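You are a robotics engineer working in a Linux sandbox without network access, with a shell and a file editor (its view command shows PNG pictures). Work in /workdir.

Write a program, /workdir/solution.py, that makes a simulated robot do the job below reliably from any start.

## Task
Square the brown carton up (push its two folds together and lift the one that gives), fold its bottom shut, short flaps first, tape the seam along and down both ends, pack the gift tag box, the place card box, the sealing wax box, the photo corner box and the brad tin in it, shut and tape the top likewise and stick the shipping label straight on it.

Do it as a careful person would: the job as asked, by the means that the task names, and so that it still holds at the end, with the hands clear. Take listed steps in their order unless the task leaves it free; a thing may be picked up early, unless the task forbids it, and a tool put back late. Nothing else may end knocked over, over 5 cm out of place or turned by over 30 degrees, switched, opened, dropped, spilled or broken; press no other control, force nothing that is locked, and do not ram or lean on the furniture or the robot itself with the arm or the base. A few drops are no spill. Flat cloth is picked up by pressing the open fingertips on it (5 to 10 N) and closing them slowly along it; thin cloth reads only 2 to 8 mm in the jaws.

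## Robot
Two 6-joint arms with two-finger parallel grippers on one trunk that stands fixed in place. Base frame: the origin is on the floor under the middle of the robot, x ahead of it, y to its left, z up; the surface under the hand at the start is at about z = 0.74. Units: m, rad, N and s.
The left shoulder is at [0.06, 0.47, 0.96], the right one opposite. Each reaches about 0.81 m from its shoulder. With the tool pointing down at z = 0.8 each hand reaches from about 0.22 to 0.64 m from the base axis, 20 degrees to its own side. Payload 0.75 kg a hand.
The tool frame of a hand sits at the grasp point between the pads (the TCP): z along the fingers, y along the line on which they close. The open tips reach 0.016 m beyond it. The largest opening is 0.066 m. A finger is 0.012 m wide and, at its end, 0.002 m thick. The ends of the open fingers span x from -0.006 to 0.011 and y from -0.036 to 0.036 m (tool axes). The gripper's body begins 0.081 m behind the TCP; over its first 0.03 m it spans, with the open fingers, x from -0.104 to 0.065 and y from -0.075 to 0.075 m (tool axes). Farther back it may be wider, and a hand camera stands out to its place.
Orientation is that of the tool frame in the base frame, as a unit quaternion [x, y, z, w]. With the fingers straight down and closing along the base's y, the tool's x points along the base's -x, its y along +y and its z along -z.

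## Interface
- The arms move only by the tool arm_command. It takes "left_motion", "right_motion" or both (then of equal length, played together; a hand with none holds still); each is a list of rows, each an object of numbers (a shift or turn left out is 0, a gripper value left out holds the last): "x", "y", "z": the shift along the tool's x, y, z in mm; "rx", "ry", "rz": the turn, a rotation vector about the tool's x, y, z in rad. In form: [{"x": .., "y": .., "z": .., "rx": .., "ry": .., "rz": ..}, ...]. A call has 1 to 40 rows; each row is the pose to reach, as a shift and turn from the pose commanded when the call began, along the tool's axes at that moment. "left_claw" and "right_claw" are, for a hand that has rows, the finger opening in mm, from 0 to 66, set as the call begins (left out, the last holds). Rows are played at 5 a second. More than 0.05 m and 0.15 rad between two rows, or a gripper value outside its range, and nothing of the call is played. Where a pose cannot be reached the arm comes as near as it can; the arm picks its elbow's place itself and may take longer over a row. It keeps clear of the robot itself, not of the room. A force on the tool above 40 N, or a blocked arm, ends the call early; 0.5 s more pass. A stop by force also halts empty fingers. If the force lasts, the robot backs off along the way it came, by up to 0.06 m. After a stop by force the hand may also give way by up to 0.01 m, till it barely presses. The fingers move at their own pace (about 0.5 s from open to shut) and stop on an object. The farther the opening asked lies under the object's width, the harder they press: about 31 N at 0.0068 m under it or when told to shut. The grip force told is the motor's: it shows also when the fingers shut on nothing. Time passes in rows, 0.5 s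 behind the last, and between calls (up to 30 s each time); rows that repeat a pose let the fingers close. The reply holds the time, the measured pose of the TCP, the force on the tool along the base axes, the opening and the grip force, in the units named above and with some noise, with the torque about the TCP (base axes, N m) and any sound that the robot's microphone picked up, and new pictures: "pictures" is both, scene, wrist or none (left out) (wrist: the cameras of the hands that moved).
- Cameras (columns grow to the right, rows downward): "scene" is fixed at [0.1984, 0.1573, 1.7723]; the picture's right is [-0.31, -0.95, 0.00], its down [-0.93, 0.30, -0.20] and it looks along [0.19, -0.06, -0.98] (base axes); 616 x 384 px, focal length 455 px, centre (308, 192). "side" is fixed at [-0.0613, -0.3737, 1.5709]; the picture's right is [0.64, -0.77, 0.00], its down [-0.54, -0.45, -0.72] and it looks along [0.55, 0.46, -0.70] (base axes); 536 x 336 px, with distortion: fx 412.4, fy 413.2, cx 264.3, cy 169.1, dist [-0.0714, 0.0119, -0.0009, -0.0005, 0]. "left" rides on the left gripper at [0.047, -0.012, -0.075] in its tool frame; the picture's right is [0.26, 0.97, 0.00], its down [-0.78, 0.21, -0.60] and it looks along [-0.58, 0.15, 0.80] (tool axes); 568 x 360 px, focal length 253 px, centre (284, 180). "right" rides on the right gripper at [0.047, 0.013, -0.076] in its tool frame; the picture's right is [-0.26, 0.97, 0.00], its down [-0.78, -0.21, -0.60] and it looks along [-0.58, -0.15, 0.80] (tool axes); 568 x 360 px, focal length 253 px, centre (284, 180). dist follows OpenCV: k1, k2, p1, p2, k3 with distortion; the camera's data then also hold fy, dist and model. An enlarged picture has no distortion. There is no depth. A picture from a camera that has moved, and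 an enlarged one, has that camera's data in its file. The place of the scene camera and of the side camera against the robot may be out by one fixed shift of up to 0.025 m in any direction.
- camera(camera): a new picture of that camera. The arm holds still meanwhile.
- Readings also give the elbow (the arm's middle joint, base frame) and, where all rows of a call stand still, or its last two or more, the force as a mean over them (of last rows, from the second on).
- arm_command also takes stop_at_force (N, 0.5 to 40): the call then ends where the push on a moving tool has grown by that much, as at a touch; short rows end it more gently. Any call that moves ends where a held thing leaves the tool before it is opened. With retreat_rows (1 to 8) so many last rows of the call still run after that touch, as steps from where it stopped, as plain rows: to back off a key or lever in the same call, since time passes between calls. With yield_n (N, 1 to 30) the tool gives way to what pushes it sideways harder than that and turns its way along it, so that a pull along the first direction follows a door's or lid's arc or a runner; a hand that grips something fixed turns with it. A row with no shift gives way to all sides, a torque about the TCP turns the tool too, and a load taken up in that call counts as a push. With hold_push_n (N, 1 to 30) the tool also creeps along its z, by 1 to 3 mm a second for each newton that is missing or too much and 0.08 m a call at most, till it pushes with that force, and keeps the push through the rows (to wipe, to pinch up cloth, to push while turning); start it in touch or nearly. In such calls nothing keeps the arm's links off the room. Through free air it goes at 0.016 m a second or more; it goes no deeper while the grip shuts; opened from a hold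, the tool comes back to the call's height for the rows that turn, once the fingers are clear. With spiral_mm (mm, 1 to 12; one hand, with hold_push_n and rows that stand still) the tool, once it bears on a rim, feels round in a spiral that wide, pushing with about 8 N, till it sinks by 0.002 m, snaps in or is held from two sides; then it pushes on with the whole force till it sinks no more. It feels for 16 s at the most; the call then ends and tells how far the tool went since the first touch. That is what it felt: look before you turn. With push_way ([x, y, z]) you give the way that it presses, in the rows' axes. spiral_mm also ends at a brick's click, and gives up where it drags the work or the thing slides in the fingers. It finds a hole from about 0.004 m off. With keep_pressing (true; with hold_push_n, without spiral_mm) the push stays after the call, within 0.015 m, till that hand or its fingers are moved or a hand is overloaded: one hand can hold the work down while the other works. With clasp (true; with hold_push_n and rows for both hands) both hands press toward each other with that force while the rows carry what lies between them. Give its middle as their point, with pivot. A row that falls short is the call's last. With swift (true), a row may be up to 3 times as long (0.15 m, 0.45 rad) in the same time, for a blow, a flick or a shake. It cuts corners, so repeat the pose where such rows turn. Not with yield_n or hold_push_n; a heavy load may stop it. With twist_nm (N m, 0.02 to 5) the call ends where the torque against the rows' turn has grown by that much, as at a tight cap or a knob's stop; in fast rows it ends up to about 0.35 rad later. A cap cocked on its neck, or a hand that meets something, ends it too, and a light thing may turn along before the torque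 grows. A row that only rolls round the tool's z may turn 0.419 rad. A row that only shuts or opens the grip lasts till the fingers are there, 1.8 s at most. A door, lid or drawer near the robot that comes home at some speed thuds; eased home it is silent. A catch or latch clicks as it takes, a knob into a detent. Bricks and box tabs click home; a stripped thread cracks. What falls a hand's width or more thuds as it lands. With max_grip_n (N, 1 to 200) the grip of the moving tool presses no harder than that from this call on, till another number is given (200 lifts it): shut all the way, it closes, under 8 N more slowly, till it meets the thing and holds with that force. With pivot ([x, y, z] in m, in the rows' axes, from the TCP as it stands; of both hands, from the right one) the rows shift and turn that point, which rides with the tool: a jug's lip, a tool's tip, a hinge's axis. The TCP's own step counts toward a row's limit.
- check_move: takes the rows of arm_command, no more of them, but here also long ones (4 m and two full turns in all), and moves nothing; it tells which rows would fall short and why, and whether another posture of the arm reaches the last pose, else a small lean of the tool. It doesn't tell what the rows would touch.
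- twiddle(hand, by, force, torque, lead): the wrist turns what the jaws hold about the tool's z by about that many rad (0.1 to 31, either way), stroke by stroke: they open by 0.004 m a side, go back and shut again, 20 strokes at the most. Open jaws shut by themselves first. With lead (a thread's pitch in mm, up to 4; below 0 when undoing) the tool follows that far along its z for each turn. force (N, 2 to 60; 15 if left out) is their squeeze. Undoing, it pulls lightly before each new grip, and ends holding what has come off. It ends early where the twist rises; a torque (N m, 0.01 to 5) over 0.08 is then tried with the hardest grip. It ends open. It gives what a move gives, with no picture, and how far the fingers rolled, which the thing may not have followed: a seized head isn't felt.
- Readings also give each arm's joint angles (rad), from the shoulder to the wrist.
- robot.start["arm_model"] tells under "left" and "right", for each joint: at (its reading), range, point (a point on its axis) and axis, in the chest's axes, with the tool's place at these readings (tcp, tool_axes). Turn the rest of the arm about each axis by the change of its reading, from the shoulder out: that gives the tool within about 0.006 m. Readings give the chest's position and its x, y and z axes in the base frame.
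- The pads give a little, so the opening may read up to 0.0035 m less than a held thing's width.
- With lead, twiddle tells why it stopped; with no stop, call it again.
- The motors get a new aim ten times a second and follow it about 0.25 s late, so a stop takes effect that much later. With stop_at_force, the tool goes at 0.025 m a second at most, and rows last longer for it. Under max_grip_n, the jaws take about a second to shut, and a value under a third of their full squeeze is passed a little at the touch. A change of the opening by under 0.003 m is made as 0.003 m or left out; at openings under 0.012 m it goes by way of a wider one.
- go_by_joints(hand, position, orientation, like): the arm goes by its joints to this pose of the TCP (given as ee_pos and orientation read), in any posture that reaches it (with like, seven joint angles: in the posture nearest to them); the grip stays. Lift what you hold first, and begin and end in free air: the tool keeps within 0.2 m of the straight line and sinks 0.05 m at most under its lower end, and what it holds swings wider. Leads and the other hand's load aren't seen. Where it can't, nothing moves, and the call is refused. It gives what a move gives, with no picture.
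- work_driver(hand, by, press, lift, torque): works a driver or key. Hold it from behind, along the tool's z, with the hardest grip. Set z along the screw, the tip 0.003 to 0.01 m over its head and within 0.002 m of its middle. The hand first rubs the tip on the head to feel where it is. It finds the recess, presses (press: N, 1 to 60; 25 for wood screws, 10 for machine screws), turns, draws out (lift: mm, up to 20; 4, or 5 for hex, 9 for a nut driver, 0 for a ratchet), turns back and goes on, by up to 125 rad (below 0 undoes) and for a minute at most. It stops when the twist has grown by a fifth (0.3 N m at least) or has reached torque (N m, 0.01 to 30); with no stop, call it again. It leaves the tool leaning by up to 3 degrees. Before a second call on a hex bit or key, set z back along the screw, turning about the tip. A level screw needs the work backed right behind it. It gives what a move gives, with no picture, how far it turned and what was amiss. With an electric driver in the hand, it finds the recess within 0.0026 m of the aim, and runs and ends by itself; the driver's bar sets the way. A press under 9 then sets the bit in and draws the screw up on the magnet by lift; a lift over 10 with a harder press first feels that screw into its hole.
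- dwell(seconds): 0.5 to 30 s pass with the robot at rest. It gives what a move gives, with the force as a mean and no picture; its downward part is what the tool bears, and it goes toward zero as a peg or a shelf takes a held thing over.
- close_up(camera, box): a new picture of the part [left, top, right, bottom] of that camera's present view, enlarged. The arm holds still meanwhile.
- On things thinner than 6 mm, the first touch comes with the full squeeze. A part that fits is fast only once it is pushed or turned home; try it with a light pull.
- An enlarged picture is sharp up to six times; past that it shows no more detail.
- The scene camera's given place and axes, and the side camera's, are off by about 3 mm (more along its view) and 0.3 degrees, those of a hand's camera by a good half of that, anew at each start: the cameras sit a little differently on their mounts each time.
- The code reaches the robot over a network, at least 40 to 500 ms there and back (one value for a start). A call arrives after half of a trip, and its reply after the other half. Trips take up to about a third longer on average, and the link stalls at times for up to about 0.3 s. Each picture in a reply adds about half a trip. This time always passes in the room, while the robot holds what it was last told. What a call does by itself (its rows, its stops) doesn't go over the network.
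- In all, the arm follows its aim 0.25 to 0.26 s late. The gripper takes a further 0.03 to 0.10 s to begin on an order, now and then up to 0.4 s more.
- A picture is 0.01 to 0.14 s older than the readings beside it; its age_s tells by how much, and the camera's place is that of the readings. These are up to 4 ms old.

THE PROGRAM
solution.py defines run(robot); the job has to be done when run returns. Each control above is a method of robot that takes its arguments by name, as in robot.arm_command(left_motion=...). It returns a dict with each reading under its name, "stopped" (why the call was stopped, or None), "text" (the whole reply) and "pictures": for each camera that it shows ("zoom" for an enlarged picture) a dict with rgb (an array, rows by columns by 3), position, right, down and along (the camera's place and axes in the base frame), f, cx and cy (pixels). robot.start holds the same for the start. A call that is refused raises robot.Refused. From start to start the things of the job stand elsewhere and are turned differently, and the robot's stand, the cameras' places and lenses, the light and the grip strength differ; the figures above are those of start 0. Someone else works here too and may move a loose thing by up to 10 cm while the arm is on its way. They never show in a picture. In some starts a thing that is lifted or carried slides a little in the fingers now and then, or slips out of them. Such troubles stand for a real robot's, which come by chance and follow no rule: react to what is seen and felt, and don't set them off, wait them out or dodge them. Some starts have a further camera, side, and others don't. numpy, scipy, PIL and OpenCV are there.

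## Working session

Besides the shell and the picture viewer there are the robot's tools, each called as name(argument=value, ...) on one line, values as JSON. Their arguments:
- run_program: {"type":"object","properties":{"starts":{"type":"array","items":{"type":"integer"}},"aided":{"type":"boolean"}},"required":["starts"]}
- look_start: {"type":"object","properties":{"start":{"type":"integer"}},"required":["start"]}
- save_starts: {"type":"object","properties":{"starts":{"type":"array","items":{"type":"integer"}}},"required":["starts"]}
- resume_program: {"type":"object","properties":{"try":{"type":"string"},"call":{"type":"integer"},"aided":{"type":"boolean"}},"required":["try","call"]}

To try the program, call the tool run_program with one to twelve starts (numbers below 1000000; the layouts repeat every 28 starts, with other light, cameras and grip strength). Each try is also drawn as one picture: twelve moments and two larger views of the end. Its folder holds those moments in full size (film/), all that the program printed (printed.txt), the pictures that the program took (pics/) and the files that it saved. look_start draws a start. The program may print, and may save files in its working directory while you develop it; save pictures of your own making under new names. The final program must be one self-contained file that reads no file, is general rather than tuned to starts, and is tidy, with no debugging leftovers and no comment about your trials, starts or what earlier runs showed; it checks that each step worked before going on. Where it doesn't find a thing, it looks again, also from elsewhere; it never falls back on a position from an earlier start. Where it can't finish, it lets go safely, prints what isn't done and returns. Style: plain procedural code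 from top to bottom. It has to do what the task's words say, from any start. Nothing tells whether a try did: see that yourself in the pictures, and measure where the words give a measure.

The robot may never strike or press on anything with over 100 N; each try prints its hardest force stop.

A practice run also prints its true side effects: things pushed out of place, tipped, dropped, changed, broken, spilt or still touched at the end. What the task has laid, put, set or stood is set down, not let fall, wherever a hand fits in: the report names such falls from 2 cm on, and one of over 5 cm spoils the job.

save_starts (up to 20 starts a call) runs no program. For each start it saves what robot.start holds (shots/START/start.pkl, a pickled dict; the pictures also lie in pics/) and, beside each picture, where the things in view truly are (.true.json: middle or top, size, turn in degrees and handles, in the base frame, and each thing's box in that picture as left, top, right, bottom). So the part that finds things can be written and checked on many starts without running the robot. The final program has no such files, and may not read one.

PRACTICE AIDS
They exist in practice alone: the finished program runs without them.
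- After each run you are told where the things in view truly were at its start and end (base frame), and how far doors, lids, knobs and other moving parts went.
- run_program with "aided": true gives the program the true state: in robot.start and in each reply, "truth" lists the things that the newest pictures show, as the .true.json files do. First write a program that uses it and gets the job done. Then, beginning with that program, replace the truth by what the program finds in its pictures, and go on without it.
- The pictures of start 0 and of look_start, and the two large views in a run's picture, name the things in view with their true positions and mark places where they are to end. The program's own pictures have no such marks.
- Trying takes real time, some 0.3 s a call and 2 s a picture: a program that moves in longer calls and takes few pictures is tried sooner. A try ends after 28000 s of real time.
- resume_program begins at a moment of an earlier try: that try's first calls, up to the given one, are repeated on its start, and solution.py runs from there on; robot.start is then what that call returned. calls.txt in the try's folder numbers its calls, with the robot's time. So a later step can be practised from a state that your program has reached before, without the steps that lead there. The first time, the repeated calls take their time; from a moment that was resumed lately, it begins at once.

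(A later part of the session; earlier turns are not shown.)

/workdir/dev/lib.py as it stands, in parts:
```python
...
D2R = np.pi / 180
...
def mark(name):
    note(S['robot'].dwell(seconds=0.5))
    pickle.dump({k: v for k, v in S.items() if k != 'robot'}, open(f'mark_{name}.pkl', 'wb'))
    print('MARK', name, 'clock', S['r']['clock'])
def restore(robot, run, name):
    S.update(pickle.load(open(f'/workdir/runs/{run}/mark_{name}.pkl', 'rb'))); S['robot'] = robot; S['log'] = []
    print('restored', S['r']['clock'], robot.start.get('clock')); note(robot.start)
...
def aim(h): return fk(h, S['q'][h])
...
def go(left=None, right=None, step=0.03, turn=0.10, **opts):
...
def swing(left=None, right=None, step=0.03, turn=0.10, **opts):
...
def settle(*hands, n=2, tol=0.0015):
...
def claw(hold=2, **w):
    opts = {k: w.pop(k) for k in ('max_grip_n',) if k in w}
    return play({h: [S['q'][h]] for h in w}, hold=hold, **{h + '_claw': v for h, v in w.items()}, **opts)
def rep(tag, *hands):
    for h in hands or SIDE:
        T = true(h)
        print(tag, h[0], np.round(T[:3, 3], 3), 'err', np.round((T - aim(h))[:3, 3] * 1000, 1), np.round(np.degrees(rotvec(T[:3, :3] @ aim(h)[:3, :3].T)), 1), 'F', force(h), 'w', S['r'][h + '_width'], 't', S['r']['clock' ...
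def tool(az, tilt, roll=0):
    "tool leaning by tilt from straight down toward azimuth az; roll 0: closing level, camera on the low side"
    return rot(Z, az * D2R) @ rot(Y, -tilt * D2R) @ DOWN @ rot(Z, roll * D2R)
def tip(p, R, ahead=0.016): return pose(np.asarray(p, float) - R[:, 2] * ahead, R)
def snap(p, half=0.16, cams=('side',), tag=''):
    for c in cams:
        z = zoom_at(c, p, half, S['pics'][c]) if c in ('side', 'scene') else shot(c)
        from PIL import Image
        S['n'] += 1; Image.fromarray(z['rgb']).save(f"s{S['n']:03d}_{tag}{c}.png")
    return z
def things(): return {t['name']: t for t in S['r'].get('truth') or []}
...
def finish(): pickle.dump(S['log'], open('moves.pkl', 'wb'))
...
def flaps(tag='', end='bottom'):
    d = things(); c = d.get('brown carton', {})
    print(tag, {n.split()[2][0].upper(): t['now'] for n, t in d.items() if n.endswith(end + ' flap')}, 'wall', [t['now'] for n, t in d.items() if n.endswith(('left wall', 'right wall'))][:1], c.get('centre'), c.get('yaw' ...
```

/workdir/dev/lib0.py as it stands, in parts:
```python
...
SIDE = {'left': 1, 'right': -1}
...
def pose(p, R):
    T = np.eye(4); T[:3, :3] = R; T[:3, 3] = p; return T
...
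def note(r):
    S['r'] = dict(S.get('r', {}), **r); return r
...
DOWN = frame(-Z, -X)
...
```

```bash
cd /workdir; cat dev/lib.py; cat solution.py
```

```text
import sys; sys.path.insert(0, '/workdir/dev')
from lib0 import *
import lib0
D2R = np.pi / 180
SAG = np.array([0, 1.2, 0.25, 0, 0, 0]) * D2R
FRIC = np.array([0.25, 0.95, 0.6, 0.4, 0.4, 0.3]) * D2R
KNOWN = {5: ([0.9,-0.2,0.4,-2.1,1.0,-2.6], [-0.4,0.3,-0.3,0.8,2.7,1.1]), 13: ([0.6,0.2,-0.4,-2,-0.3,-2.1], [-0.1,0.2,-0.7,0.9,0.2,3.4])}
def setup(robot, st=5):
    S['robot'] = robot; note(robot.start)
    S['dq'] = {'right': np.radians(KNOWN[st][0]), 'left': np.radians(KNOWN[st][1])}
    S['cmd'] = {h: read(h) for h in SIDE}
    S['q'] = {h: joints(h) + S['dq'][h] for h in SIDE}
    S['play'] = {h: np.zeros(6) for h in SIDE}; S['bias'] = {h: np.zeros(6) for h in SIDE}
    S['pics'] = {c: dict(p) for c, p in robot.start['pictures'].items()}
    S['log'] = []; S['n'] = 0
def mark(name):
    note(S['robot'].dwell(seconds=0.5))
    pickle.dump({k: v for k, v in S.items() if k != 'robot'}, open(f'mark_{name}.pkl', 'wb'))
    print('MARK', name, 'clock', S['r']['clock'])
def restore(robot, run, name):
    S.update(pickle.load(open(f'/workdir/runs/{run}/mark_{name}.pkl', 'rb'))); S['robot'] = robot; S['log'] = []
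    print('restored', S['r']['clock'], robot.start.get('clock')); note(robot.start)
def true(h): return fk(h, joints(h) + S['dq'][h])
def aim(h): return fk(h, S['q'][h])
def solve(h, T, near):
    best = None
    for flip in (False, True):
        q = ik(h, T, flip)
        if q is None: raise ValueError(f'out of reach {h} {T[:3,3]} {T[:3,2]}')
        for j in (3, 5): q[j] = near[j] + (q[j] - near[j] + np.pi) % (2 * np.pi) - np.pi
        if best is None or np.abs(q - near).sum() < np.abs(best - near).sum(): best = q
    return best
def command_for(h, q):
    S['play'][h] = np.clip(S['play'][h] + (q - S['q'][h]) / (0.25 * D2R), -1, 1); S['q'][h] = q
    g = 0.3058 * np.cos(1.3748 - q[1])
    sag = np.array([-0.07, 0.8 + 3.0 * g, 0.45, 0.1, 0.05, -0.25]) * D2R
    fric = np.array([0.16, 0.94 + 1.55 * g, 0.48, 0.25, 0.3, 0.22]) * D2R
    return fk(h, q - S['dq'][h] - sag + fric * S['play'][h] + S['bias'][h])
def play(qs, hold=0, **opts):
    qs = {h: list(v) + [v[-1]] * hold for h, v in qs.items()}
    total = len(next(iter(qs.values())))
    for h, v in qs.items():
        m = min(margin(q - S['dq'][h]) for q in v)
        if m < -0.02: raise ValueError(f'LIMIT {h} {m} {min(v, key=margin)}')
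    for a in range(0, total, 40):
        Ts = {h: [command_for(h, q) for q in v[a:a + 40]] for h, v in qs.items()}
        r = note(S['robot'].arm_command(**{h + '_motion': [row(S['cmd'][h], T) for T in v] for h, v in Ts.items()}, **opts))
        for h in Ts:
            S['cmd'][h] = Ts[h][-1]
            S['log'].append((h, S['q'][h], S['play'][h], S['bias'][h].copy(), joints(h) + S['dq'][h], force(h), r['stopped']))
        extra = [l for l in r['text'].split('\n') if not l.startswith(('stops so far', 'stopped in', 'clock', 'left_', 'right_', 'chest', 'left joints', 'right joints'))]
        if extra: print('TEXT', r['clock'], extra)
        if r['stopped']:
            print('STOPPED', r['stopped'])
            for h in Ts: S['cmd'][h] = read(h); S['q'][h] = joints(h) + S['dq'][h]; S['play'][h] *= 0
            break
    return r
def go(left=None, right=None, step=0.03, turn=0.10, **opts):
    ways = {h: ([w] if isinstance(w, np.ndarray) else list(w)) for h, w in (('left', left), ('right', right)) if w is not None}
    n = max(len(w) for w in ways.values())
    ways = {h: [aim(h)] + w + [w[-1]] * (n - len(w)) for h, w in ways.items()}
    qs = {h: [S['q'][h]] for h in ways}
    for i in range(n):
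        k = 1
        for w in ways.values():
            D = inv(w[i]) @ w[i + 1]
            k = max(k, int(np.ceil(max(np.linalg.norm(D[:3, 3]) / step, np.linalg.norm(rotvec(D[:3, :3])) / turn) - 1e-6)))
        for h, w in ways.items():
            for j in range(k): qs[h].append(solve(h, between(w[i], w[i + 1], (j + 1) / k), qs[h][-1]))
    for h, v in qs.items():
        d = np.abs(np.diff(v, axis=0)).max()
        if d > 0.4: print('JOINT JUMP', h, d)
    return play({h: v[1:] for h, v in qs.items()}, **opts)
def best_q(h, T):
    c = [q for q in (ik(h, T, False), ik(h, T, True)) if q is not None]
    if not c: raise ValueError(f'out of reach {h} {T[:3,3]} {T[:3,2]}')
    return min(c, key=lambda q: abs(q[3]) + 100 * (margin(q) < 0))
def swing(left=None, right=None, step=0.03, turn=0.10, **opts):
    ends = {h: (best_q(h, T) if T.ndim == 2 else T) for h, T in (('left', left), ('right', right)) if T is not None}
    n = 1
    while True:
        qs = {h: [S['q'][h] + (q - S['q'][h]) * i / n for i in range(n + 1)] for h, q in ends.items()}
        Ds = [inv(fk(h, a)) @ fk(h, b) for h, v in qs.items() for a, b in zip(v, v[1:])]
        k = max(max(np.linalg.norm(D[:3, 3]) / step, np.linalg.norm(rotvec(D[:3, :3])) / turn) for D in Ds)
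        k = max(k, max(np.abs(v[1] - v[0]).max() for v in qs.values()) / 0.2)
        if k <= 1: break
        n = max(n + 1, int(n * k))
    return play({h: v[1:] for h, v in qs.items()}, **opts)
def hop(h, T):
    q = best_q(h, T) if T.ndim == 2 else T
    C = command_for(h, q)
    r = note(S['robot'].go_by_joints(hand=h, position=[float(v) for v in C[:3, 3]], orientation=[float(v) for v in Rot.from_matrix(C[:3, :3]).as_quat()], like=[float(v) for v in np.insert(q, 2, 0)]))
    S['cmd'][h] = C
    if r['stopped']: print('STOPPED', r['stopped'])
def settle(*hands, n=2, tol=0.0015):
    for _ in range(n):
        bad = [h for h in hands if np.linalg.norm((true(h) - aim(h))[:3, 3]) > tol]
        if not bad: return
        for h in bad:
            e = S['q'][h] - joints(h) - S['dq'][h]; big = np.abs(e) > 0.1 * D2R
            same = big & (e * S['play'][h] > 0)
            S['bias'][h] = S['bias'][h] + np.where(big, e, 0)
            S['play'][h] = np.where(big, np.sign(e), S['play'][h])
        play({h: [S['q'][h]] for h in bad})
def claw(hold=2, **w):
    opts = {k: w.pop(k) for k in ('max_grip_n',) if k in w}
    return play({h: [S['q'][h]] for h in w}, hold=hold, **{h + '_claw': v for h, v in w.items()}, **opts)
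def rep(tag, *hands):
    for h in hands or SIDE:
        T = true(h)
        print(tag, h[0], np.round(T[:3, 3], 3), 'err', np.round((T - aim(h))[:3, 3] * 1000, 1), np.round(np.degrees(rotvec(T[:3, :3] @ aim(h)[:3, :3].T)), 1), 'F', force(h), 'w', S['r'][h + '_width'], 't', S['r']['clock'])
def tool(az, tilt, roll=0):
    "tool leaning by tilt from straight down toward azimuth az; roll 0: closing level, camera on the low side"
    return rot(Z, az * D2R) @ rot(Y, -tilt * D2R) @ DOWN @ rot(Z, roll * D2R)
def tip(p, R, ahead=0.016): return pose(np.asarray(p, float) - R[:, 2] * ahead, R)
def snap(p, half=0.16, cams=('side',), tag=''):
    for c in cams:
        z = zoom_at(c, p, half, S['pics'][c]) if c in ('side', 'scene') else shot(c)
        from PIL import Image
        S['n'] += 1; Image.fromarray(z['rgb']).save(f"s{S['n']:03d}_{tag}{c}.png")
    return z
def things(): return {t['name']: t for t in S['r'].get('truth') or []}
def hinges(tag=''):
    d = things(); o = {}
    for n, t in d.items():
        if 'now' in t: o[''.join(w[0] for w in n.split()[2:4]).upper() if 'flap' in n else n.split()[2] + 'W'] = t['now']
        if n == 'brown carton': o['c'] = (t['centre'], t['yaw'], t['tilt'])
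    print('HINGES', tag, o)
def finish(): pickle.dump(S['log'], open('moves.pkl', 'wb'))
PARK = {'left': pose([0.25, 0.6, 1.1], DOWN), 'right': pose([0.25, -0.55, 1.1], DOWN)}
def brick(x, y, z, step=0.015):
    g = np.stack(np.meshgrid(*[np.linspace(a, b, max(2, int(np.ceil((b - a) / step)) + 1)) for a, b in (x, y, z)]), -1).reshape(-1, 3)
    return g[(np.isin(g[:, 0], x) | np.isin(g[:, 1], y) | np.isin(g[:, 2], z))]
def hull(h, w=0.0):
    pts = [brick((-0.022, 0.022), (-0.075, 0.075), (-0.1, -0.072)), brick((0.036, 0.062), (-0.012 * SIDE[h] - 0.018, -0.012 * SIDE[h] + 0.018), (-0.09, -0.066)),
           brick((-0.122, -0.065), (-0.022, 0.022), (-0.135, -0.1)), brick((-0.07, 0.036), (-0.03, 0.03), (-0.15, -0.1)), brick((-0.035, 0.035), (-0.035, 0.035), (-0.23, -0.15))]
    for z in (0.0, -0.015, -0.03, -0.046, -0.06):
        t = min(1, (0.016 - z) / 0.062)
        pts.append([[x, s * (w / 2 + y), z] for x in (-0.004 - 0.023 * t, 0.008 + 0.019 * t) for y in (0, 0.002 + 0.023 * t) for s in (-1, 1)])
    return np.vstack(pts)
def body(h, T, w=0.0): return hull(h, w) @ T[:3, :3].T + T[:3, 3]
def clasp_pose(h, c, a, v, phi, gap, off=(0, 0)):
    "c tube centre, a long axis (to the left), v bottom->top axis; phi lean toward v; gap: distance off the wall"
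    s = SIDE[h]; u = np.cross(v, a); p = phi * D2R
    R = frame(-s * a * np.cos(p) + v * np.sin(p), v * np.cos(p) + s * a * np.sin(p))
    corner = np.array([0.002 - 0.006 * np.clip(phi / 8, -1, 1), 0, 0.015])
    return pose(c + s * (0.1135 + gap) * a + off[0] * u + off[1] * v - R @ corner, R)
def flaps(tag='', end='bottom'):
    d = things(); c = d.get('brown carton', {})
    print(tag, {n.split()[2][0].upper(): t['now'] for n, t in d.items() if n.endswith(end + ' flap')}, 'wall', [t['now'] for n, t in d.items() if n.endswith(('left wall', 'right wall'))][:1], c.get('centre'), c.get('yaw'), c.get('tilt'), S['r']['clock'])
import sys; sys.path.insert(0, '/workdir/dev')
from lib import *
def run(robot):
    restore(robot, '032_start5', 'stand')
    c = np.array([0.424, 0.022, 0.911]); cam = [0.43, 0.02, 0.92]
    def both(b, r=0.028, t=0.006, tilt=25):
        b *= D2R
        return {h: tip(c + s * Y * (0.110 - r * np.sin(b) + t * np.cos(b)) + Z * (r * np.cos(b) + t * np.sin(b)), tool(-90 * s, tilt, 0)) for h, s in SIDE.items()}
    def arc(bs):
        w = [both(b) for b in bs]; go(**{h: [v[h] for v in w] for h in SIDE}, step=0.008)
    swing(**both(0, 0.06, 0.07), left_claw=0, right_claw=0)
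    go(**both(0, 0.028, 0.02))
    for top in (45, 90, 110, 130, 150):
        arc(range(0, top + 1, 5)); snap(cam, 0.17); flaps(f'at {top}')
        arc(range(top, -1, -10)); snap(cam, 0.17); flaps(f'rel')
    mark('short')
    finish()
```

```bash
cd /workdir; ls runs/033_start5 | head -40; cat dev/mont.py; ls tmp; cat shots/5/pics/*scene*.true.json 2>/dev/null | head -c 5000 || ls shots/5
```

```text
calls.txt
film
film.png
mark_short.pkl
moves.pkl
pics
printed.txt
s014_side.png
s015_side.png
s016_side.png
s017_side.png
s018_side.png
s019_side.png
s020_side.png
s021_side.png
s022_side.png
s023_side.png
solution.py
import sys,glob
from PIL import Image, ImageDraw
# usage: mont out cols scale files...
out,cols,sc=sys.argv[1],int(sys.argv[2]),float(sys.argv[3]); fs=sys.argv[4:]
ims=[Image.open(f).convert('RGB') for f in fs]
w=int(max(i.width for i in ims)*sc); h=int(max(i.height for i in ims)*sc)
M=Image.new('RGB',(w*cols,h*((len(ims)+cols-1)//cols)))
for j,(im,f) in enumerate(zip(ims,fs)):
    im=im.resize((int(im.width*sc),int(im.height*sc)),Image.LANCZOS); d=ImageDraw.Draw(im); t=f.split('/')[-1][:-4]
    d.rectangle([0,0,6*len(t)+2,11],fill='black'); d.text((1,0),t,fill='yellow')
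    M.paste(im,((j%cols)*w,(j//cols)*h))
M.save(out)
005_start13.fit
005_start5.fit
a.png
b.png
hull.pkl
m.png
m0.png
m12.png
m18.png
m6.png
t1.py
t2.py
t3.py
t4.py
tab.py
z0.png
z5.png
{"time_s": 0.0, "things": [{"name": "brown carton", "centre": [0.43, 0.09, 0.742], "size": [0.22, 0.096, 0.004], "yaw": -90.0, "tilt": 0, "foot_top_z": [0.74, 0.743]}, {"name": "gift tag box", "centre": [0.52, 0.39, 0.759], "size": [0.052, 0.09, 0.028], "yaw": -93.0, "tilt": 0, "foot_top_z": [0.745, 0.773], "box": [149, 183, 173, 221]}, {"name": "brown carton inside", "top": [0.388, 0.09, 0.818], "size": [0.208, 0.138], "yaw": -90.0}, {"name": "place card box", "centre": [0.52, 0.3, 0.76], "size": [0.055, 0.095, 0.03], "yaw": -87.0, "tilt": 0, "foot_top_z": [0.745, 0.775], "box": [179, 173, 209, 214]}, {"name": "sealing wax box", "centre": [0.385, 0.39, 0.757], "size": [0.04, 0.1, 0.024], "yaw": -87.0, "tilt": 0, "foot_top_z": [0.745, 0.769], "box": [156, 229, 181, 272]}, {"name": "photo corner box", "centre": [0.41, 0.3, 0.758], "size": [0.045, 0.06, 0.026], "yaw": -93.0, "tilt": 0, "foot_top_z": [0.745, 0.771], "box": [191, 219, 212, 246]}, {"name": "brad tin", "centre": [0.33, 0.3, 0.756], "size": [0.046, 0.046, 0.022], "yaw": -90.0, "tilt": 0, "foot_top_z": [0.745, 0.767], "box": [197, 253, 217, 272]}, {"name": "shipping label", "centre": [0.414, -0.425, 0.815], "size": [0.076, 0.114, 0.0], "yaw": -90.0, "tilt": 0, "foot_top_z": [0.814, 0.816], "box": [451, 138, 493, 184]}, {"name": "brown carton back bottom flap", "centre": [0.344, -0.06, 0.751], "handles": [[0.314, -0.096, 0.751]], "moves": "turns", "axis": [0.0, -1.0, 0.0], "pivot": [0.382, -0.06, 0.751], "now": 0.0, "shut_open": [90.0, 0.0], "box": [299, 203, 385, 248]}, {"name": "brown carton back wall", "centre": [0.43, -0.06, 0.751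], "moves": "turns", "axis": [-1.0, 0.0, 0.0], "pivot": [0.43, -0.17, 0.749], "now": 178.0, "shut_open": [90.0, 0.0], "box": [289, 177, 379, 222]}, {"name": "order tray", "centre": [0.435, 0.345, 0.745], "size": [0.2, 0.29, 0.011], "yaw": -90.0, "tilt": 0, "foot_top_z": [0.74, 0.751], "box": [138, 170, 232, 292]}, {"name": "brown carton front bottom flap", "centre": [0.344, 0.09, 0.742], "handles": [[0.314, 0.126, 0.742]], "moves": "turns", "axis": [0.0, 1.0, 0.0], "pivot": [0.382, 0.09, 0.742], "now": 0.0, "shut_open": [90.0, 0.0], "box": [249, 222, 330, 263]}, {"name": "brown carton back top flap", "centre": [0.517, -0.06, 0.751], "handles": [[0.547, -0.06, 0.751]], "moves": "turns", "axis": [0.0, 1.0, 0.0], "pivot": [0.479, -0.06, 0.751], "now": 0.0, "shut_open": [90.0, 0.0], "box": [284, 152, 338, 187]}, {"name": "brown carton left bottom flap", "centre": [0.348, 0.125, 0.748], "handles": [[0.318, 0.101, 0.749]], "moves": "turns", "axis": [0.0, -1.0, 0.03], "pivot": [0.386, 0.125, 0.748], "now": 0.0, "shut_open": [90.0, 0.0], "box": [243, 220, 303, 261]}, {"name": "brown carton left wall", "centre": [0.43, 0.125, 0.748], "moves": "turns", "axis": [-1.0, 0.0, 0.0], "pivot": [0.43, 0.05, 0.749], "now": 2.0, "shut_open": [90.0, 0.0], "box": [235, 189, 297, 234]}, {"name": "blue tape gun", "centre": [0.446, -0.265, 0.769], "size": [0.307, 0.125, 0.058], "yaw": 0.0, "tilt": 0, "foot_top_z": [0.74, 0.798], "handles": [[0.352, -0.282, 0.769]], "box": [381, 112, 435, 224]}]}
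```

View /workdir/runs/033_start5/s020_side.png

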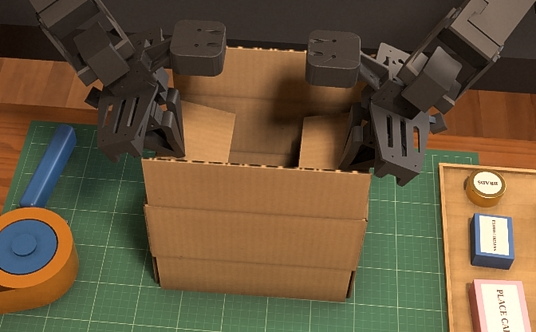

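```bash
cd /workdir; cat > solution.py <<'E'
import sys; sys.path.insert(0, '/workdir/dev')
from lib import *
def run(robot):
    restore(robot, '033_start5', 'short')
    c = np.array([0.423, 0.028, 0.913]); cam = [0.43, 0.02, 0.92]
    def both(b, r=0.058, t=0.004, tilt=52):
        b *= D2R
        return {h: tip(c - s * X * (0.075 - r * np.sin(b) + t * np.cos(b)) + s * Y * 0.012 + Z * (r * np.cos(b) + t * np.sin(b)), tool(-90 * s, tilt, 0)) for h, s in SIDE.items()}
    def arc(bs, **k):
        w = [both(b, **k) for b in bs]; go(**{h: [v[h] for v in w] for h in SIDE}, step=0.008)
    up = lambda d, z: {h: pose(T[:3, 3] + Z * z + SIDE[h] * Y * 0.03, T[:3, :3]) for h, T in d.items()}
    go(**up({h: aim(h) for h in SIDE}, 0.09))
    go(**up(both(0, t=0.035), 0.06))
    go(**both(0, t=0.035)); snap(cam, 0.17); flaps('start')
    arc(range(0, 46, 5)); snap(cam, 0.17); flaps('45')
    arc(range(45, 91, 5)); snap(cam, 0.17); flaps('90'); rep('')
    arc(range(90, 99, 4)); snap(cam, 0.17); flaps('98'); rep('')
    arc(range(90, 19, -10)); snap(cam, 0.17); flaps('rel')
    go(**up({h: aim(h) for h in SIDE}, 0.06))
    swing(left=pose([0.35, 0.3, 1.05], DOWN), right=pose([0.33, -0.3, 1.0], DOWN))
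    snap([0.45, -0.25, 0.77], 0.15); snap(cam, 0.2, ('scene',))
    print(things().get('blue tape gun'))
    mark('long')
    finish()
E
```

```text
(no output)
```

resume_program(try="033_start5", call=76, aided=true)

```text
start 5: the program crashed; ended at 180 s after 13 calls; force stops 3, the hardest at 40 N; side effects: order carton front bottom is still touched; order carton back bottom is still touched; picture: runs/034_start5/film.png
truly, at the start (base frame, m): brown carton middle [0.43, 0.09, 0.742], turned -90.0 degrees; gift tag box middle [0.52, 0.39, 0.759], turned -93.0 degrees; brown carton inside top [0.388, 0.09, 0.818], turned -90.0 degrees; place card box middle [0.52, 0.3, 0.76], turned -87.0 degrees; sealing wax box middle [0.385, 0.39, 0.757], turned -87.0 degrees; photo corner box middle [0.41, 0.3, 0.758], turned -93.0 degrees; brad tin middle [0.33, 0.3, 0.756], turned -90.0 degrees; shipping label middle [0.414, -0.425, 0.815], turned -90.0 degrees; brown carton back bottom flap middle [0.344, -0.06, 0.751], turned to 0.0 degrees (shut 90.0, open 0.0); brown carton back wall middle [0.43, -0.06, 0.751], turned to 178.0 degrees (shut 90.0, open 0.0); order tray middle [0.435, 0.345, 0.745], turned -90.0 degrees; brown carton front bottom flap middle [0.344, 0.09, 0.742], turned to 0.0 degrees (shut 90.0, open 0.0); brown carton back top flap middle [0.517, -0.06, 0.751], turned to 0.0 degrees (shut 90.0, open 0.0); brown carton left bottom flap middle [0.348, 0.125, 0.748], turned to 0.0 degrees (shut 90.0, open 0.0); brown carton left wall middle [0.43, 0.125, 0.748], turned to 2.0 degrees (shut 90.0, open 0.0); blue tape gun middle [0.446, -0.265, 0.769], turned 0.0 degrees
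truly, at the end (base frame, m): brown carton middle [0.383, 0.022, 0.864], turned -120.0 degrees; gift tag box middle [0.52, 0.39, 0.759], turned -93.0 degrees; brown carton inside top [0.45, -0.016, 0.906], turned -120.0 degrees; place card box middle [0.52, 0.3, 0.76], turned -87.0 degrees; sealing wax box middle [0.385, 0.39, 0.757], turned -87.0 degrees; photo corner box middle [0.41, 0.3, 0.758], turned -93.0 degrees; brad tin middle [0.33, 0.3, 0.756], turned -90.0 degrees; shipping label middle [0.414, -0.425, 0.815], turned -90.0 degrees; brown carton back bottom flap middle [0.512, -0.051, 0.95], turned to 7.1 degrees (shut 90.0, open 0.0); brown carton front bottom flap middle [0.387, 0.02, 0.95], turned to 6.9 degrees (shut 90.0, open 0.0); brown carton left bottom flap middle [0.487, 0.05, 0.921], turned to 70.2 degrees (shut 90.0, open 0.0); brown carton back wall middle [0.516, -0.054, 0.864], turned to 90.0 degrees (shut 90.0, open 0.0); brown carton right bottom flap middle [0.412, -0.082, 0.923], turned to 67.9 degrees (shut 90.0, open 0.0); brown carton left wall middle [0.505, 0.082, 0.864], turned to 90.0 degrees (shut 90.0, open 0.0); brown carton right wall middle [0.394, -0.113, 0.864], turned to 90.0 degrees (shut 90.0, open 0.0); brown carton front top flap middle [0.381, 0.023, 0.778], turned to -3.0 degrees (shut 90.0, open 0.0)
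truly, parts that move: brown carton back bottom flap turns from 90 (shut) to 0 (open) degrees: 0 at the start, -0.3 to 7.6 on the way, 7.1 at the end; brown carton back wall turns from 90 (shut) to 0 (open) degrees: 178 at the start, 90 to 178 on the way, 90 at the end; brown carton front bottom flap turns from 90 (shut) to 0 (open) degrees: 0 at the start, -0.6 to 7.4 on the way, 6.9 at the end; brown carton back top flap turns from 90 (shut) to 0 (open) degrees: 0 at the start, 0 to 1.1 on the way, 1.1 at the end; brown carton left bottom flap turns from 90 (shut) to 0 (open) degrees: 0 at the start, 0 to 130.7 on the way, 70.2 at the end; brown carton left wall turns from 90 (shut) to 0 (open) degrees: 2 at the start, 2 to 90 on the way, 90 at the end; brown carton right bottom flap turns from 90 (shut) to 0 (open) degrees: -0 at the start, -0 to 123.4 on the way, 67.9 at the end; brown carton right wall turns from 90 (shut) to 0 (open) degrees: 89 at the start, 87.4 to 90 on the way, 90 at the end
restored 160.4 160.4
start {'F': -0.3, 'B': -0.3, 'L': 70.2, 'R': 67.3} wall [87.4] [0.347, 0.026, 0.864] -89.0 90 165.6
45 {'B': 7.6, 'F': 7.1, 'L': 70.2, 'R': 67.7} wall [90.0] [0.37, 0.029, 0.864] -115.0 90 169.5
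STOPPED stopped in row 6 (right hand): the force on the tool passed its limit at 40 N (the readings are from after the stop); the commanded pose is now the measured one
90 {'B': 5.6, 'F': 6.7, 'L': 70.1, 'R': 67.4} wall [90.0] [0.377, 0.024, 0.864] -119.0 90 172.0
 l [0.376 0.04  0.976] err [0. 0. 0.] [0. 0. 0.] F [ 4.8 -5.1  2.2] w 0.0 t 172.0
 r [ 0.513 -0.048  0.978] err [0. 0. 0.] [0. 0. 0.] F [-6.1 -4.8 -2.3] w 0.0 t 172.0
STOPPED stopped in row 11 (right hand): the force on the tool passed its limit at 40 N (the readings are from after the stop); the commanded pose is now the measured one
98 {'B': 6.5, 'F': 7.4, 'L': 70.2, 'R': 67.6} wall [89.8] [0.38, 0.024, 0.864] -119.0 90 175.5
 l [0.38  0.039 0.974] err [0. 0. 0.] [0. 0. 0.] F [-2.2  3.7  1.1] w 0.0 t 175.5
 r [ 0.515 -0.05   0.977] err [0. 0. 0.] [0. 0. 0.] F [-2.5 -3.5 -0.1] w 0.0 t 175.5
STOPPED stopped in row 13 (left hand): the force on the tool passed its limit at 40 N (the readings are from after the stop); the commanded pose is now the measured one
rel {'B': 7.2, 'F': 6.9, 'L': 70.2, 'R': 67.9} wall [90.0] [0.383, 0.022, 0.864] -120.0 90 179.4
Traceback (most recent call last):
  File "solution.py", line 19, in run
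    go(**up({h: aim(h) for h in SIDE}, 0.06))
    ~~^^^^^^^^^^^^^^^^^^^^^^^^^^^^^^^^^^^^^^^
  File "/workdir/dev/lib.py", line 73, in go
    return play({h: v[1:] for h, v in qs.items()}, **opts)
  File "/workdir/dev/lib.py", line 47, in play
    r = note(S['robot'].arm_command(**{h + '_motion': [row(S['cmd'][h], T) for T in v] for h, v in Ts.items()}, **opts))
             ~~~~~~~~~~~~~~~~~~~~~~^^^^^^^^^^^^^^^^^^^^^^^^^^^^^^^^^^^^^^^^^^^^^^^^^^^^^^^^^^^^^^^^^^^^^^^^^^^^^^^^^^^^
Refused: row 1 steps farther than a row can; nothing moved
```

```bash
cd /workdir; python3 dev/mont.py tmp/m.png 3 0.7 runs/034_start5/s0*.png
```

```text
(no output)
```

View /workdir/tmp/m.png

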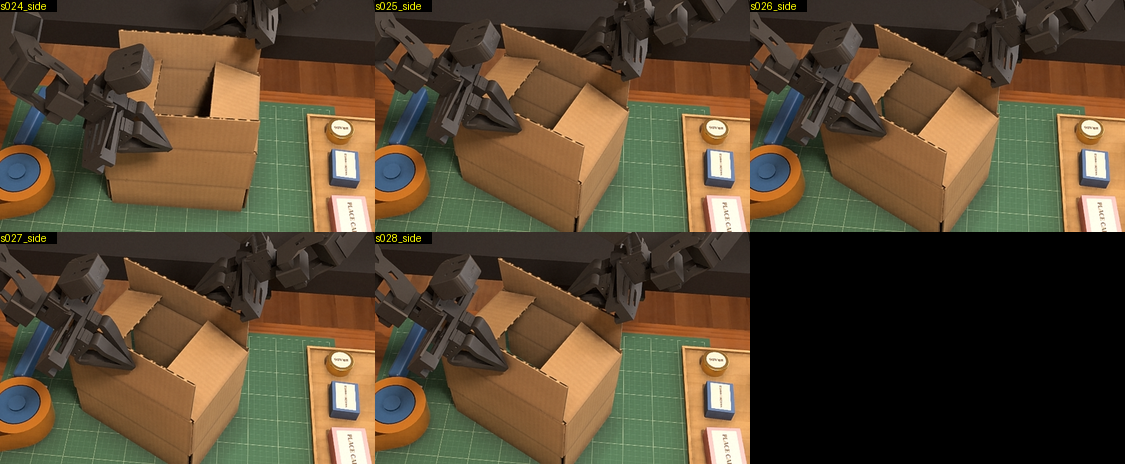

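```bash
cd /workdir
cat > solution.py <<'E'
import sys; sys.path.insert(0, '/workdir/dev')
from lib import *
def run(robot):
    restore(robot, '033_start5', 'short')
    c = np.array([0.423, 0.028, 0.911]); cam = [0.43, 0.02, 0.92]
    def both(y, z, tilt=25):
        return {h: tip(c + s * Y * y + Z * z, tool(-90 * s, tilt, 0)) for h, s in SIDE.items()}
    go(**both(0.12, 0.04)); go(**both(0.075, 0.03))
    go(**both(0.075, -0.02), step=0.008); snap(cam, 0.17); flaps('a')
    go(**both(0.085, -0.035, 10), step=0.008); snap(cam, 0.17); flaps('b'); rep('')
    go(**both(0.092, -0.04, 0), step=0.008); snap(cam, 0.17); flaps('c'); rep('')
    note(robot.dwell(seconds=20)); snap(cam, 0.17); flaps('held')
    go(**both(0.085, -0.03, 10), step=0.02)
    go(**both(0.075, 0.04), step=0.04)
    for i in range(3): snap(cam, 0.17); flaps('rel')
    note(robot.dwell(seconds=10)); snap(cam, 0.17); flaps('late')
    finish()
E
```

```text
(no output)
```

resume_program(try="033_start5", call=76, aided=true)

```text
start 5: the program ran to its end; ended at 206 s after 17 calls; force stops 1, the hardest at 40 N; side effects: none; picture: runs/035_start5/film.png
truly, at the start (base frame, m): brown carton middle [0.43, 0.09, 0.742], turned -90.0 degrees; gift tag box middle [0.52, 0.39, 0.759], turned -93.0 degrees; brown carton inside top [0.388, 0.09, 0.818], turned -90.0 degrees; place card box middle [0.52, 0.3, 0.76], turned -87.0 degrees; sealing wax box middle [0.385, 0.39, 0.757], turned -87.0 degrees; photo corner box middle [0.41, 0.3, 0.758], turned -93.0 degrees; brad tin middle [0.33, 0.3, 0.756], turned -90.0 degrees; shipping label middle [0.414, -0.425, 0.815], turned -90.0 degrees; brown carton back bottom flap middle [0.344, -0.06, 0.751], turned to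 0.0 degrees (shut 90.0, open 0.0); brown carton back wall middle [0.43, -0.06, 0.751], turned to 178.0 degrees (shut 90.0, open 0.0); order tray middle [0.435, 0.345, 0.745], turned -90.0 degrees; brown carton front bottom flap middle [0.344, 0.09, 0.742], turned to 0.0 degrees (shut 90.0, open 0.0); brown carton back top flap middle [0.517, -0.06, 0.751], turned to 0.0 degrees (shut 90.0, open 0.0); brown carton left bottom flap middle [0.348, 0.125, 0.748], turned to 0.0 degrees (shut 90.0, open 0.0); brown carton left wall middle [0.43, 0.125, 0.748], turned to 2.0 degrees (shut 90.0, open 0.0); blue tape gun middle [0.446, -0.265, 0.769], turned 0.0 degrees
truly, at the end (base frame, m): brown carton middle [0.356, 0.028, 0.864], turned -90.0 degrees; gift tag box middle [0.52, 0.39, 0.759], turned -93.0 degrees; brown carton inside top [0.433, 0.028, 0.906], turned -90.0 degrees; place card box middle [0.52, 0.3, 0.76], turned -87.0 degrees; sealing wax box middle [0.385, 0.39, 0.757], turned -87.0 degrees; photo corner box middle [0.41, 0.3, 0.758], turned -93.0 degrees; brad tin middle [0.33, 0.3, 0.756], turned -90.0 degrees; shipping label middle [0.414, -0.425, 0.815], turned -90.0 degrees; brown carton left bottom flap middle [0.432, 0.101, 0.908], turned to 91.0 degrees (shut 90.0, open 0.0); brown carton right bottom flap middle [0.433, -0.046, 0.904], turned to 96.2 degrees (shut 90.0, open 0.0); brown carton front bottom flap middle [0.355, 0.028, 0.95], turned to -1.3 degrees (shut 90.0, open 0.0); brown carton left wall middle [0.432, 0.139, 0.864], turned to 89.6 degrees (shut 90.0, open 0.0); brown carton back bottom flap middle [0.51, 0.028, 0.95], turned to -0.9 degrees (shut 90.0, open 0.0); brown carton right wall middle [0.433, -0.084, 0.864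], turned to 89.6 degrees (shut 90.0, open 0.0); brown carton back wall middle [0.51, 0.028, 0.864], turned to 90.4 degrees (shut 90.0, open 0.0); brown carton left top flap middle [0.432, 0.139, 0.782], turned to -0.0 degrees (shut 90.0, open 0.0)
truly, parts that move: brown carton back bottom flap turns from 90 (shut) to 0 (open) degrees: 0 at the start, -2.6 to 0.1 on the way, -0.9 at the end; brown carton back wall turns from 90 (shut) to 0 (open) degrees: 178 at the start, 90.1 to 178 on the way, 90.4 at the end; brown carton front bottom flap turns from 90 (shut) to 0 (open) degrees: 0 at the start, -2.9 to 0 on the way, -1.3 at the end; brown carton back top flap turns from 90 (shut) to 0 (open) degrees: 0 at the start, 0 to 0 on the way, 0 at the end; brown carton left bottom flap turns from 90 (shut) to 0 (open) degrees: 0 at the start, 0 to 158.1 on the way, 91 at the end; brown carton left wall turns from 90 (shut) to 0 (open) degrees: 2 at the start, 2 to 89.9 on the way, 89.6 at the end; brown carton right bottom flap turns from 90 (shut) to 0 (open) degrees: 67.3 at the start, 67.3 to 162.2 on the way, 96.2 at the end; brown carton right wall turns from 90 (shut) to 0 (open) degrees: 87.4 at the start, 87.3 to 89.9 on the way, 89.6 at the end
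restored 160.4 160.4
a {'R': 109.3, 'L': 114.9, 'B': 0.1, 'F': -0.6} wall [87.3] [0.348, 0.027, 0.864] -89.0 90 164.8
b {'R': 129.4, 'L': 138.1, 'B': -2.2, 'F': -0.6} wall [87.6] [0.351, 0.026, 0.864] -89.0 90 167.0
 l [0.431 0.114 0.91 ] err [ 8.2 -2.2 18.4] [-2.  -2.2  0.4] F [-6.5 12.4 10.9] w 0.0 t 167.0
 r [ 0.433 -0.062  0.911] err [10.  -2.5 18.8] [ 1.5 -1.9 -1.5] F [-11.9 -20.    9.2] w 0.0 t 167.0
STOPPED stopped in row 2 (right hand): the force on the tool passed its limit at 40 N (the readings are from after the stop) (hand on the other arm); the commanded pose is now the measured one
c {'L': 156.6, 'R': 161.9, 'B': -2.6} wall [89.5] [0.363, 0.027, 0.864] -89.0 90 168.8
 l [0.445 0.124 0.911] err [0. 0. 0.] [0. 0. 0.] F [10.9 -5.3  4.5] w 0.0 t 168.8
 r [ 0.449 -0.072  0.912] err [0. 0. 0.] [0. 0. 0.] F [13.7 11.6  5.3] w 0.0 t 168.8
held {'L': 154.6, 'R': 161.0, 'B': -1.5} wall [89.5] [0.362, 0.027, 0.864] -89.0 90 190.3
rel {'L': 91.0, 'R': 96.2, 'F': -1.3, 'B': -0.9} wall [89.6] [0.356, 0.028, 0.864] -90.0 90 193.5
rel {'L': 91.0, 'R': 96.2, 'F': -1.3, 'B': -0.9} wall [89.6] [0.356, 0.028, 0.864] -90.0 90 193.5
rel {'L': 91.0, 'R': 96.2, 'F': -1.3, 'B': -0.9} wall [89.6] [0.356, 0.028, 0.864] -90.0 90 193.5
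late {'L': 91.0, 'R': 96.2, 'F': -1.3, 'B': -0.9} wall [89.6] [0.356, 0.028, 0.864] -90.0 90 205.9
```

```bash
cd /workdir
cat >> dev/lib.py <<'E'
def azv(a): return np.array([np.cos(a * D2R), np.sin(a * D2R), 0])
def shift(T, d): return pose(T[:3, 3] + np.asarray(d, float), T[:3, :3])
def pair(f, args, **k):
    w = [f(*a) if isinstance(a, tuple) else f(a) for a in args]
    return go(**{h: [v[h] for v in w] for h in w[0]}, **k)
def carton():
    d = things(); t = d['brown carton']; n = azv(t['yaw'] + 90)
    return np.array(t['centre']) + 0.0765 * n, t['yaw'] + 180
E
cat > solution.py <<'E'
import sys; sys.path.insert(0, '/workdir/dev')
from lib import *
def run(robot):
    restore(robot, '032_start5', 'stand')
    c = np.array([0.424, 0.022, 0.911]); cam = [0.43, 0.02, 0.92]
    def ends(y, z, w=0.066, th=90, c=c):
        a = azv(th); n = azv(th - 90)
        return {h: tip(c + s * a * (y + w / 2) + 0.02 * n + Z * z, tool(th - 90, 10, 0)) for h, s in SIDE.items()}
    swing(**ends(0.16, 0.10), left_claw=66, right_claw=66)
    go(**ends(0.135, 0.045)); snap(cam, 0.17); flaps('start')
    pair(ends, [(0.11 - 0.042 * np.sin(b * D2R) + 0.008 * np.cos(b * D2R), 0.042 * np.cos(b * D2R) + 0.004) for b in range(0, 131, 10)], step=0.008); snap(cam, 0.17); flaps('130')
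    go(**ends(0.108 - 0.033, -0.025)); settle('left', 'right')
    claw(left=14, right=14); snap(cam, 0.17); flaps('14'); rep('')
    claw(left=8, right=8); snap(cam, 0.17); flaps('8'); rep('')
    claw(right=66); go(right=shift(aim('right'), Z * 0.12)); swing(right=pose([0.33, -0.3, 1.05], DOWN)); snap(cam, 0.17); flaps('rel')
    go(left=[ends(0.108 - 0.033, -0.024, th=t)['left'] for t in range(90, 136, 5)], step=0.01, turn=0.05); snap(cam, 0.2); flaps('yawed')
    claw(left=66); go(left=shift(aim('left'), Z * 0.12)); snap(cam, 0.2); flaps('rel')
    mark('yawed')
    c, th = carton(); c[2] = 0.913; n = azv(th - 90); print(c, th)
    def both(b, r=0.058, t=0.004, tilt=48):
        b *= D2R
        return {h: tip(c + s * n * (0.075 - r * np.sin(b) + t * np.cos(b)) + Z * (r * np.cos(b) + t * np.sin(b)), tool(th - 60 + 90 * (1 + s), tilt, 0)) for h, s in SIDE.items()}
    swing(**{h: shift(T, Z * 0.07) for h, T in both(0, t=0.035).items()}, left_claw=0, right_claw=0)
    go(**both(0, t=0.035)); snap(cam, 0.2); flaps('start')
    pair(both, range(0, 46, 5), step=0.008); snap(cam, 0.2); flaps('45')
    pair(both, range(45, 91, 5), step=0.008); snap(cam, 0.2); flaps('90'); rep('')
    pair(both, range(90, 99, 4), step=0.008); snap(cam, 0.2); flaps('98'); rep('')
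    pair(both, range(90, 19, -10), step=0.01); snap(cam, 0.2); flaps('rel')
    go(**{h: shift(aim(h), Z * 0.05 + SIDE[h] * Y * 0.04) for h in SIDE})
    swing(left=pose([0.35, 0.3, 1.05], DOWN), right=pose([0.33, -0.3, 1.0], DOWN))
    snap([0.45, -0.25, 0.77], 0.15)
    print(things().get('blue tape gun'))
    mark('long')
    finish()
E
grep dwell runs/032_start5/calls.txt
```

```text
5 11.2 s dwell
13 29.0 s dwell
23 44.0 s dwell
28 53.1 s dwell
37 69.3 s dwell
42 83.5 s dwell
53 102.2 s dwell
```

resume_program(try="032_start5", call=53, aided=true)

```text
start 5: the program crashed; ended at 138 s after 22 calls; force stops 0; side effects: none; picture: runs/036_start5/film.png
truly, at the start (base frame, m): brown carton middle [0.43, 0.09, 0.742], turned -90.0 degrees; gift tag box middle [0.52, 0.39, 0.759], turned -93.0 degrees; brown carton inside top [0.388, 0.09, 0.818], turned -90.0 degrees; place card box middle [0.52, 0.3, 0.76], turned -87.0 degrees; sealing wax box middle [0.385, 0.39, 0.757], turned -87.0 degrees; photo corner box middle [0.41, 0.3, 0.758], turned -93.0 degrees; brad tin middle [0.33, 0.3, 0.756], turned -90.0 degrees; shipping label middle [0.414, -0.425, 0.815], turned -90.0 degrees; brown carton back bottom flap middle [0.344, -0.06, 0.751], turned to 0.0 degrees (shut 90.0, open 0.0); brown carton back wall middle [0.43, -0.06, 0.751], turned to 178.0 degrees (shut 90.0, open 0.0); order tray middle [0.435, 0.345, 0.745], turned -90.0 degrees; brown carton front bottom flap middle [0.344, 0.09, 0.742], turned to 0.0 degrees (shut 90.0, open 0.0); brown carton back top flap middle [0.517, -0.06, 0.751], turned to 0.0 degrees (shut 90.0, open 0.0); brown carton left bottom flap middle [0.348, 0.125, 0.748], turned to 0.0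 degrees (shut 90.0, open 0.0); brown carton left wall middle [0.43, 0.125, 0.748], turned to 2.0 degrees (shut 90.0, open 0.0); blue tape gun middle [0.446, -0.265, 0.769], turned 0.0 degrees
truly, at the end (base frame, m): brown carton middle [0.348, 0.02, 0.864], turned -88.0 degrees; gift tag box middle [0.52, 0.39, 0.759], turned -93.0 degrees; brown carton inside top [0.425, 0.022, 0.906], turned -88.0 degrees; place card box middle [0.52, 0.3, 0.76], turned -87.0 degrees; sealing wax box middle [0.385, 0.39, 0.757], turned -87.0 degrees; photo corner box middle [0.41, 0.3, 0.758], turned -93.0 degrees; brad tin middle [0.33, 0.3, 0.756], turned -90.0 degrees; shipping label middle [0.414, -0.425, 0.815], turned -90.0 degrees; brown carton left bottom flap middle [0.423, 0.095, 0.904], turned to 95.7 degrees (shut 90.0, open 0.0); brown carton back bottom flap middle [0.502, 0.023, 0.95], turned to 0.0 degrees (shut 90.0, open 0.0); brown carton front bottom flap middle [0.349, 0.02, 0.95], turned to 0.3 degrees (shut 90.0, open 0.0); brown carton left wall middle [0.422, 0.133, 0.864], turned to 89.4 degrees (shut 90.0, open 0.0); brown carton back wall middle [0.502, 0.023, 0.864], turned to 90.6 degrees (shut 90.0, open 0.0); brown carton right bottom flap middle [0.428, -0.052, 0.905], turned to 94.1 degrees (shut 90.0, open 0.0); brown carton left top flap middle [0.422, 0.133, 0.782], turned to -0.0 degrees (shut 90.0, open 0.0); brown carton right wall middle [0.429, -0.09, 0.864], turned to 89.4 degrees (shut 90.0, open 0.0)
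truly, parts that move: brown carton back bottom flap turns from 90 (shut) to 0 (open) degrees: 0 at the start, 0 to 0 on the way, 0 at the end; brown carton back wall turns from 90 (shut) to 0 (open) degrees: 178 at the start, 89.6 to 178 on the way, 90.6 at the end; brown carton front bottom flap turns from 90 (shut) to 0 (open) degrees: 0 at the start, 0 to 0.3 on the way, 0.3 at the end; brown carton back top flap turns from 90 (shut) to 0 (open) degrees: 0 at the start, 0 to 0.4 on the way, 0.4 at the end; brown carton left bottom flap turns from 90 (shut) to 0 (open) degrees: 0 at the start, 0 to 163.2 on the way, 95.7 at the end; brown carton left wall turns from 90 (shut) to 0 (open) degrees: 2 at the start, 2 to 90.4 on the way, 89.4 at the end; brown carton right bottom flap turns from 90 (shut) to 0 (open) degrees: -0 at the start, -0 to 170.2 on the way, 94.1 at the end; brown carton right wall turns from 90 (shut) to 0 (open) degrees: 89 at the start, 88 to 90.4 on the way, 89.4 at the end
restored 102.2 102.2
start {'R': -0.0, 'L': -0.0, 'B': 0.0, 'F': 0.3} wall [89.0] [0.347, 0.022, 0.864] -90.0 90 110.2
130 {'L': 113.8, 'R': 117.3, 'B': 0.0} wall [88.0] [0.349, 0.027, 0.864] -91.0 90 115.2
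STOPPED stopped in row 3 (right hand): the held thing left the tool; the commanded pose is now the measured one
14 {'R': 153.3, 'L': 146.6, 'B': 0.0} wall [88.6] [0.348, 0.029, 0.864] -91.0 90 121.2
 l [0.442 0.128 0.906] err [0. 0. 0.] [0. 0. 0.] F [ 1.4 -1.6  0.4] w 0.0154 t 121.2
 r [ 0.44  -0.084  0.903] err [0. 0. 0.] [0. 0. 0.] F [3.1 4.3 3.3] w 0.0149 t 121.2
STOPPED stopped in row 3 (right hand): the held thing left the tool; the commanded pose is now the measured one
8 {'R': 164.4, 'L': 158.9, 'B': 0.0} wall [90.1] [0.349, 0.025, 0.864] -91.0 90 123.7
 l [0.444 0.131 0.907] err [0. 0. 0.] [0. 0. 0.] F [0.8 0.3 0.1] w 0.0108 t 123.7
 r [ 0.442 -0.087  0.904] err [0. 0. 0.] [0. 0. 0.] F [7.2 8.9 5.4] w 0.0067 t 123.7
rel {'L': 163.2, 'B': 0.0, 'F': 0.3, 'R': 94.3} wall [89.5] [0.349, 0.026, 0.864] -91.0 90 129.7
STOPPED stopped in row 3 (left hand): the held thing left the tool; the commanded pose is now the measured one
yawed {'L': 162.4, 'B': 0.0, 'F': 0.3, 'R': 94.2} wall [89.6] [0.348, 0.019, 0.866] -88.0 90 132.1
rel {'L': 95.7, 'B': 0.0, 'F': 0.3, 'R': 94.1} wall [89.4] [0.348, 0.02, 0.864] -88.0 90 135.5
MARK yawed clock 137.3
[0.4245 0.0227 0.913 ] 92.0
Traceback (most recent call last):
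  File "solution.py", line 23, in run
    swing(**{h: shift(T, Z * 0.07) for h, T in both(0, t=0.035).items()}, left_claw=0, right_claw=0)
    ~~~~~^^^^^^^^^^^^^^^^^^^^^^^^^^^^^^^^^^^^^^^^^^^^^^^^^^^^^^^^^^^^^^^^^^^^^^^^^^^^^^^^^^^^^^^^^^^
  File "/workdir/dev/lib.py", line 79, in swing
    ends = {h: (best_q(h, T) if T.ndim == 2 else T) for h, T in (('left', left), ('right', right)) if T is not None}
                ~~~~~~^^^^^^
  File "/workdir/dev/lib.py", line 76, in best_q
    if not c: raise ValueError(f'out of reach {h} {T[:3,3]} {T[:3,2]}')
              ^^^^^^^^^^^^^^^^^^^^^^^^^^^^^^^^^^^^^^^^^^^^^^^^^^^^^^^^^
ValueError: out of reach left [0.5445 0.0328 1.0517] [-0.6302 -0.3938 -0.6691]
```

```bash
cd /workdir; grep dwell runs/036_start5/calls.txt | tail -1; cat > solution.py <<'E'
import sys; sys.path.insert(0, '/workdir/dev')
from lib import *
def run(robot):
    restore(robot, '036_start5', 'yawed')
    cam = [0.43, 0.02, 0.92]
    c, th = carton(); c[2] = 0.913; th = 135; n = azv(th - 90)
    def at(d, z, tilt=48): return {h: tip(c + s * n * d + Z * z, tool(th - 60 + 90 * (1 + s), tilt, 0)) for h, s in SIDE.items()}
    def both(b, r=0.058, t=0.004):
        b *= D2R
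        return at(0.075 - r * np.sin(b) + t * np.cos(b), r * np.cos(b) + t * np.sin(b))
    swing(**at(0.14, 0.12), left_claw=0, right_claw=0)
    go(**at(0.14, 0.058)); snap(cam, 0.2); flaps('start')
    go(**both(0), step=0.008); snap(cam, 0.2); flaps('0')
    pair(both, range(0, 46, 5), step=0.008); snap(cam, 0.2); flaps('45')
    pair(both, range(45, 91, 5), step=0.008); snap(cam, 0.2); flaps('90'); rep('')
    pair(both, range(90, 99, 4), step=0.008); snap(cam, 0.2); flaps('98'); rep('')
    pair(both, range(90, 19, -10), step=0.01); snap(cam, 0.2); flaps('rel')
    go(**{h: shift(aim(h), Z * 0.05 + SIDE[h] * Y * 0.04) for h in SIDE})
    swing(left=pose([0.35, 0.3, 1.05], DOWN), right=pose([0.33, -0.3, 1.0], DOWN))
    snap([0.45, -0.25, 0.77], 0.15)
    print(things().get('blue tape gun'))
    mark('long')
    finish()
E
```

```text
75 137.3 s dwell
```

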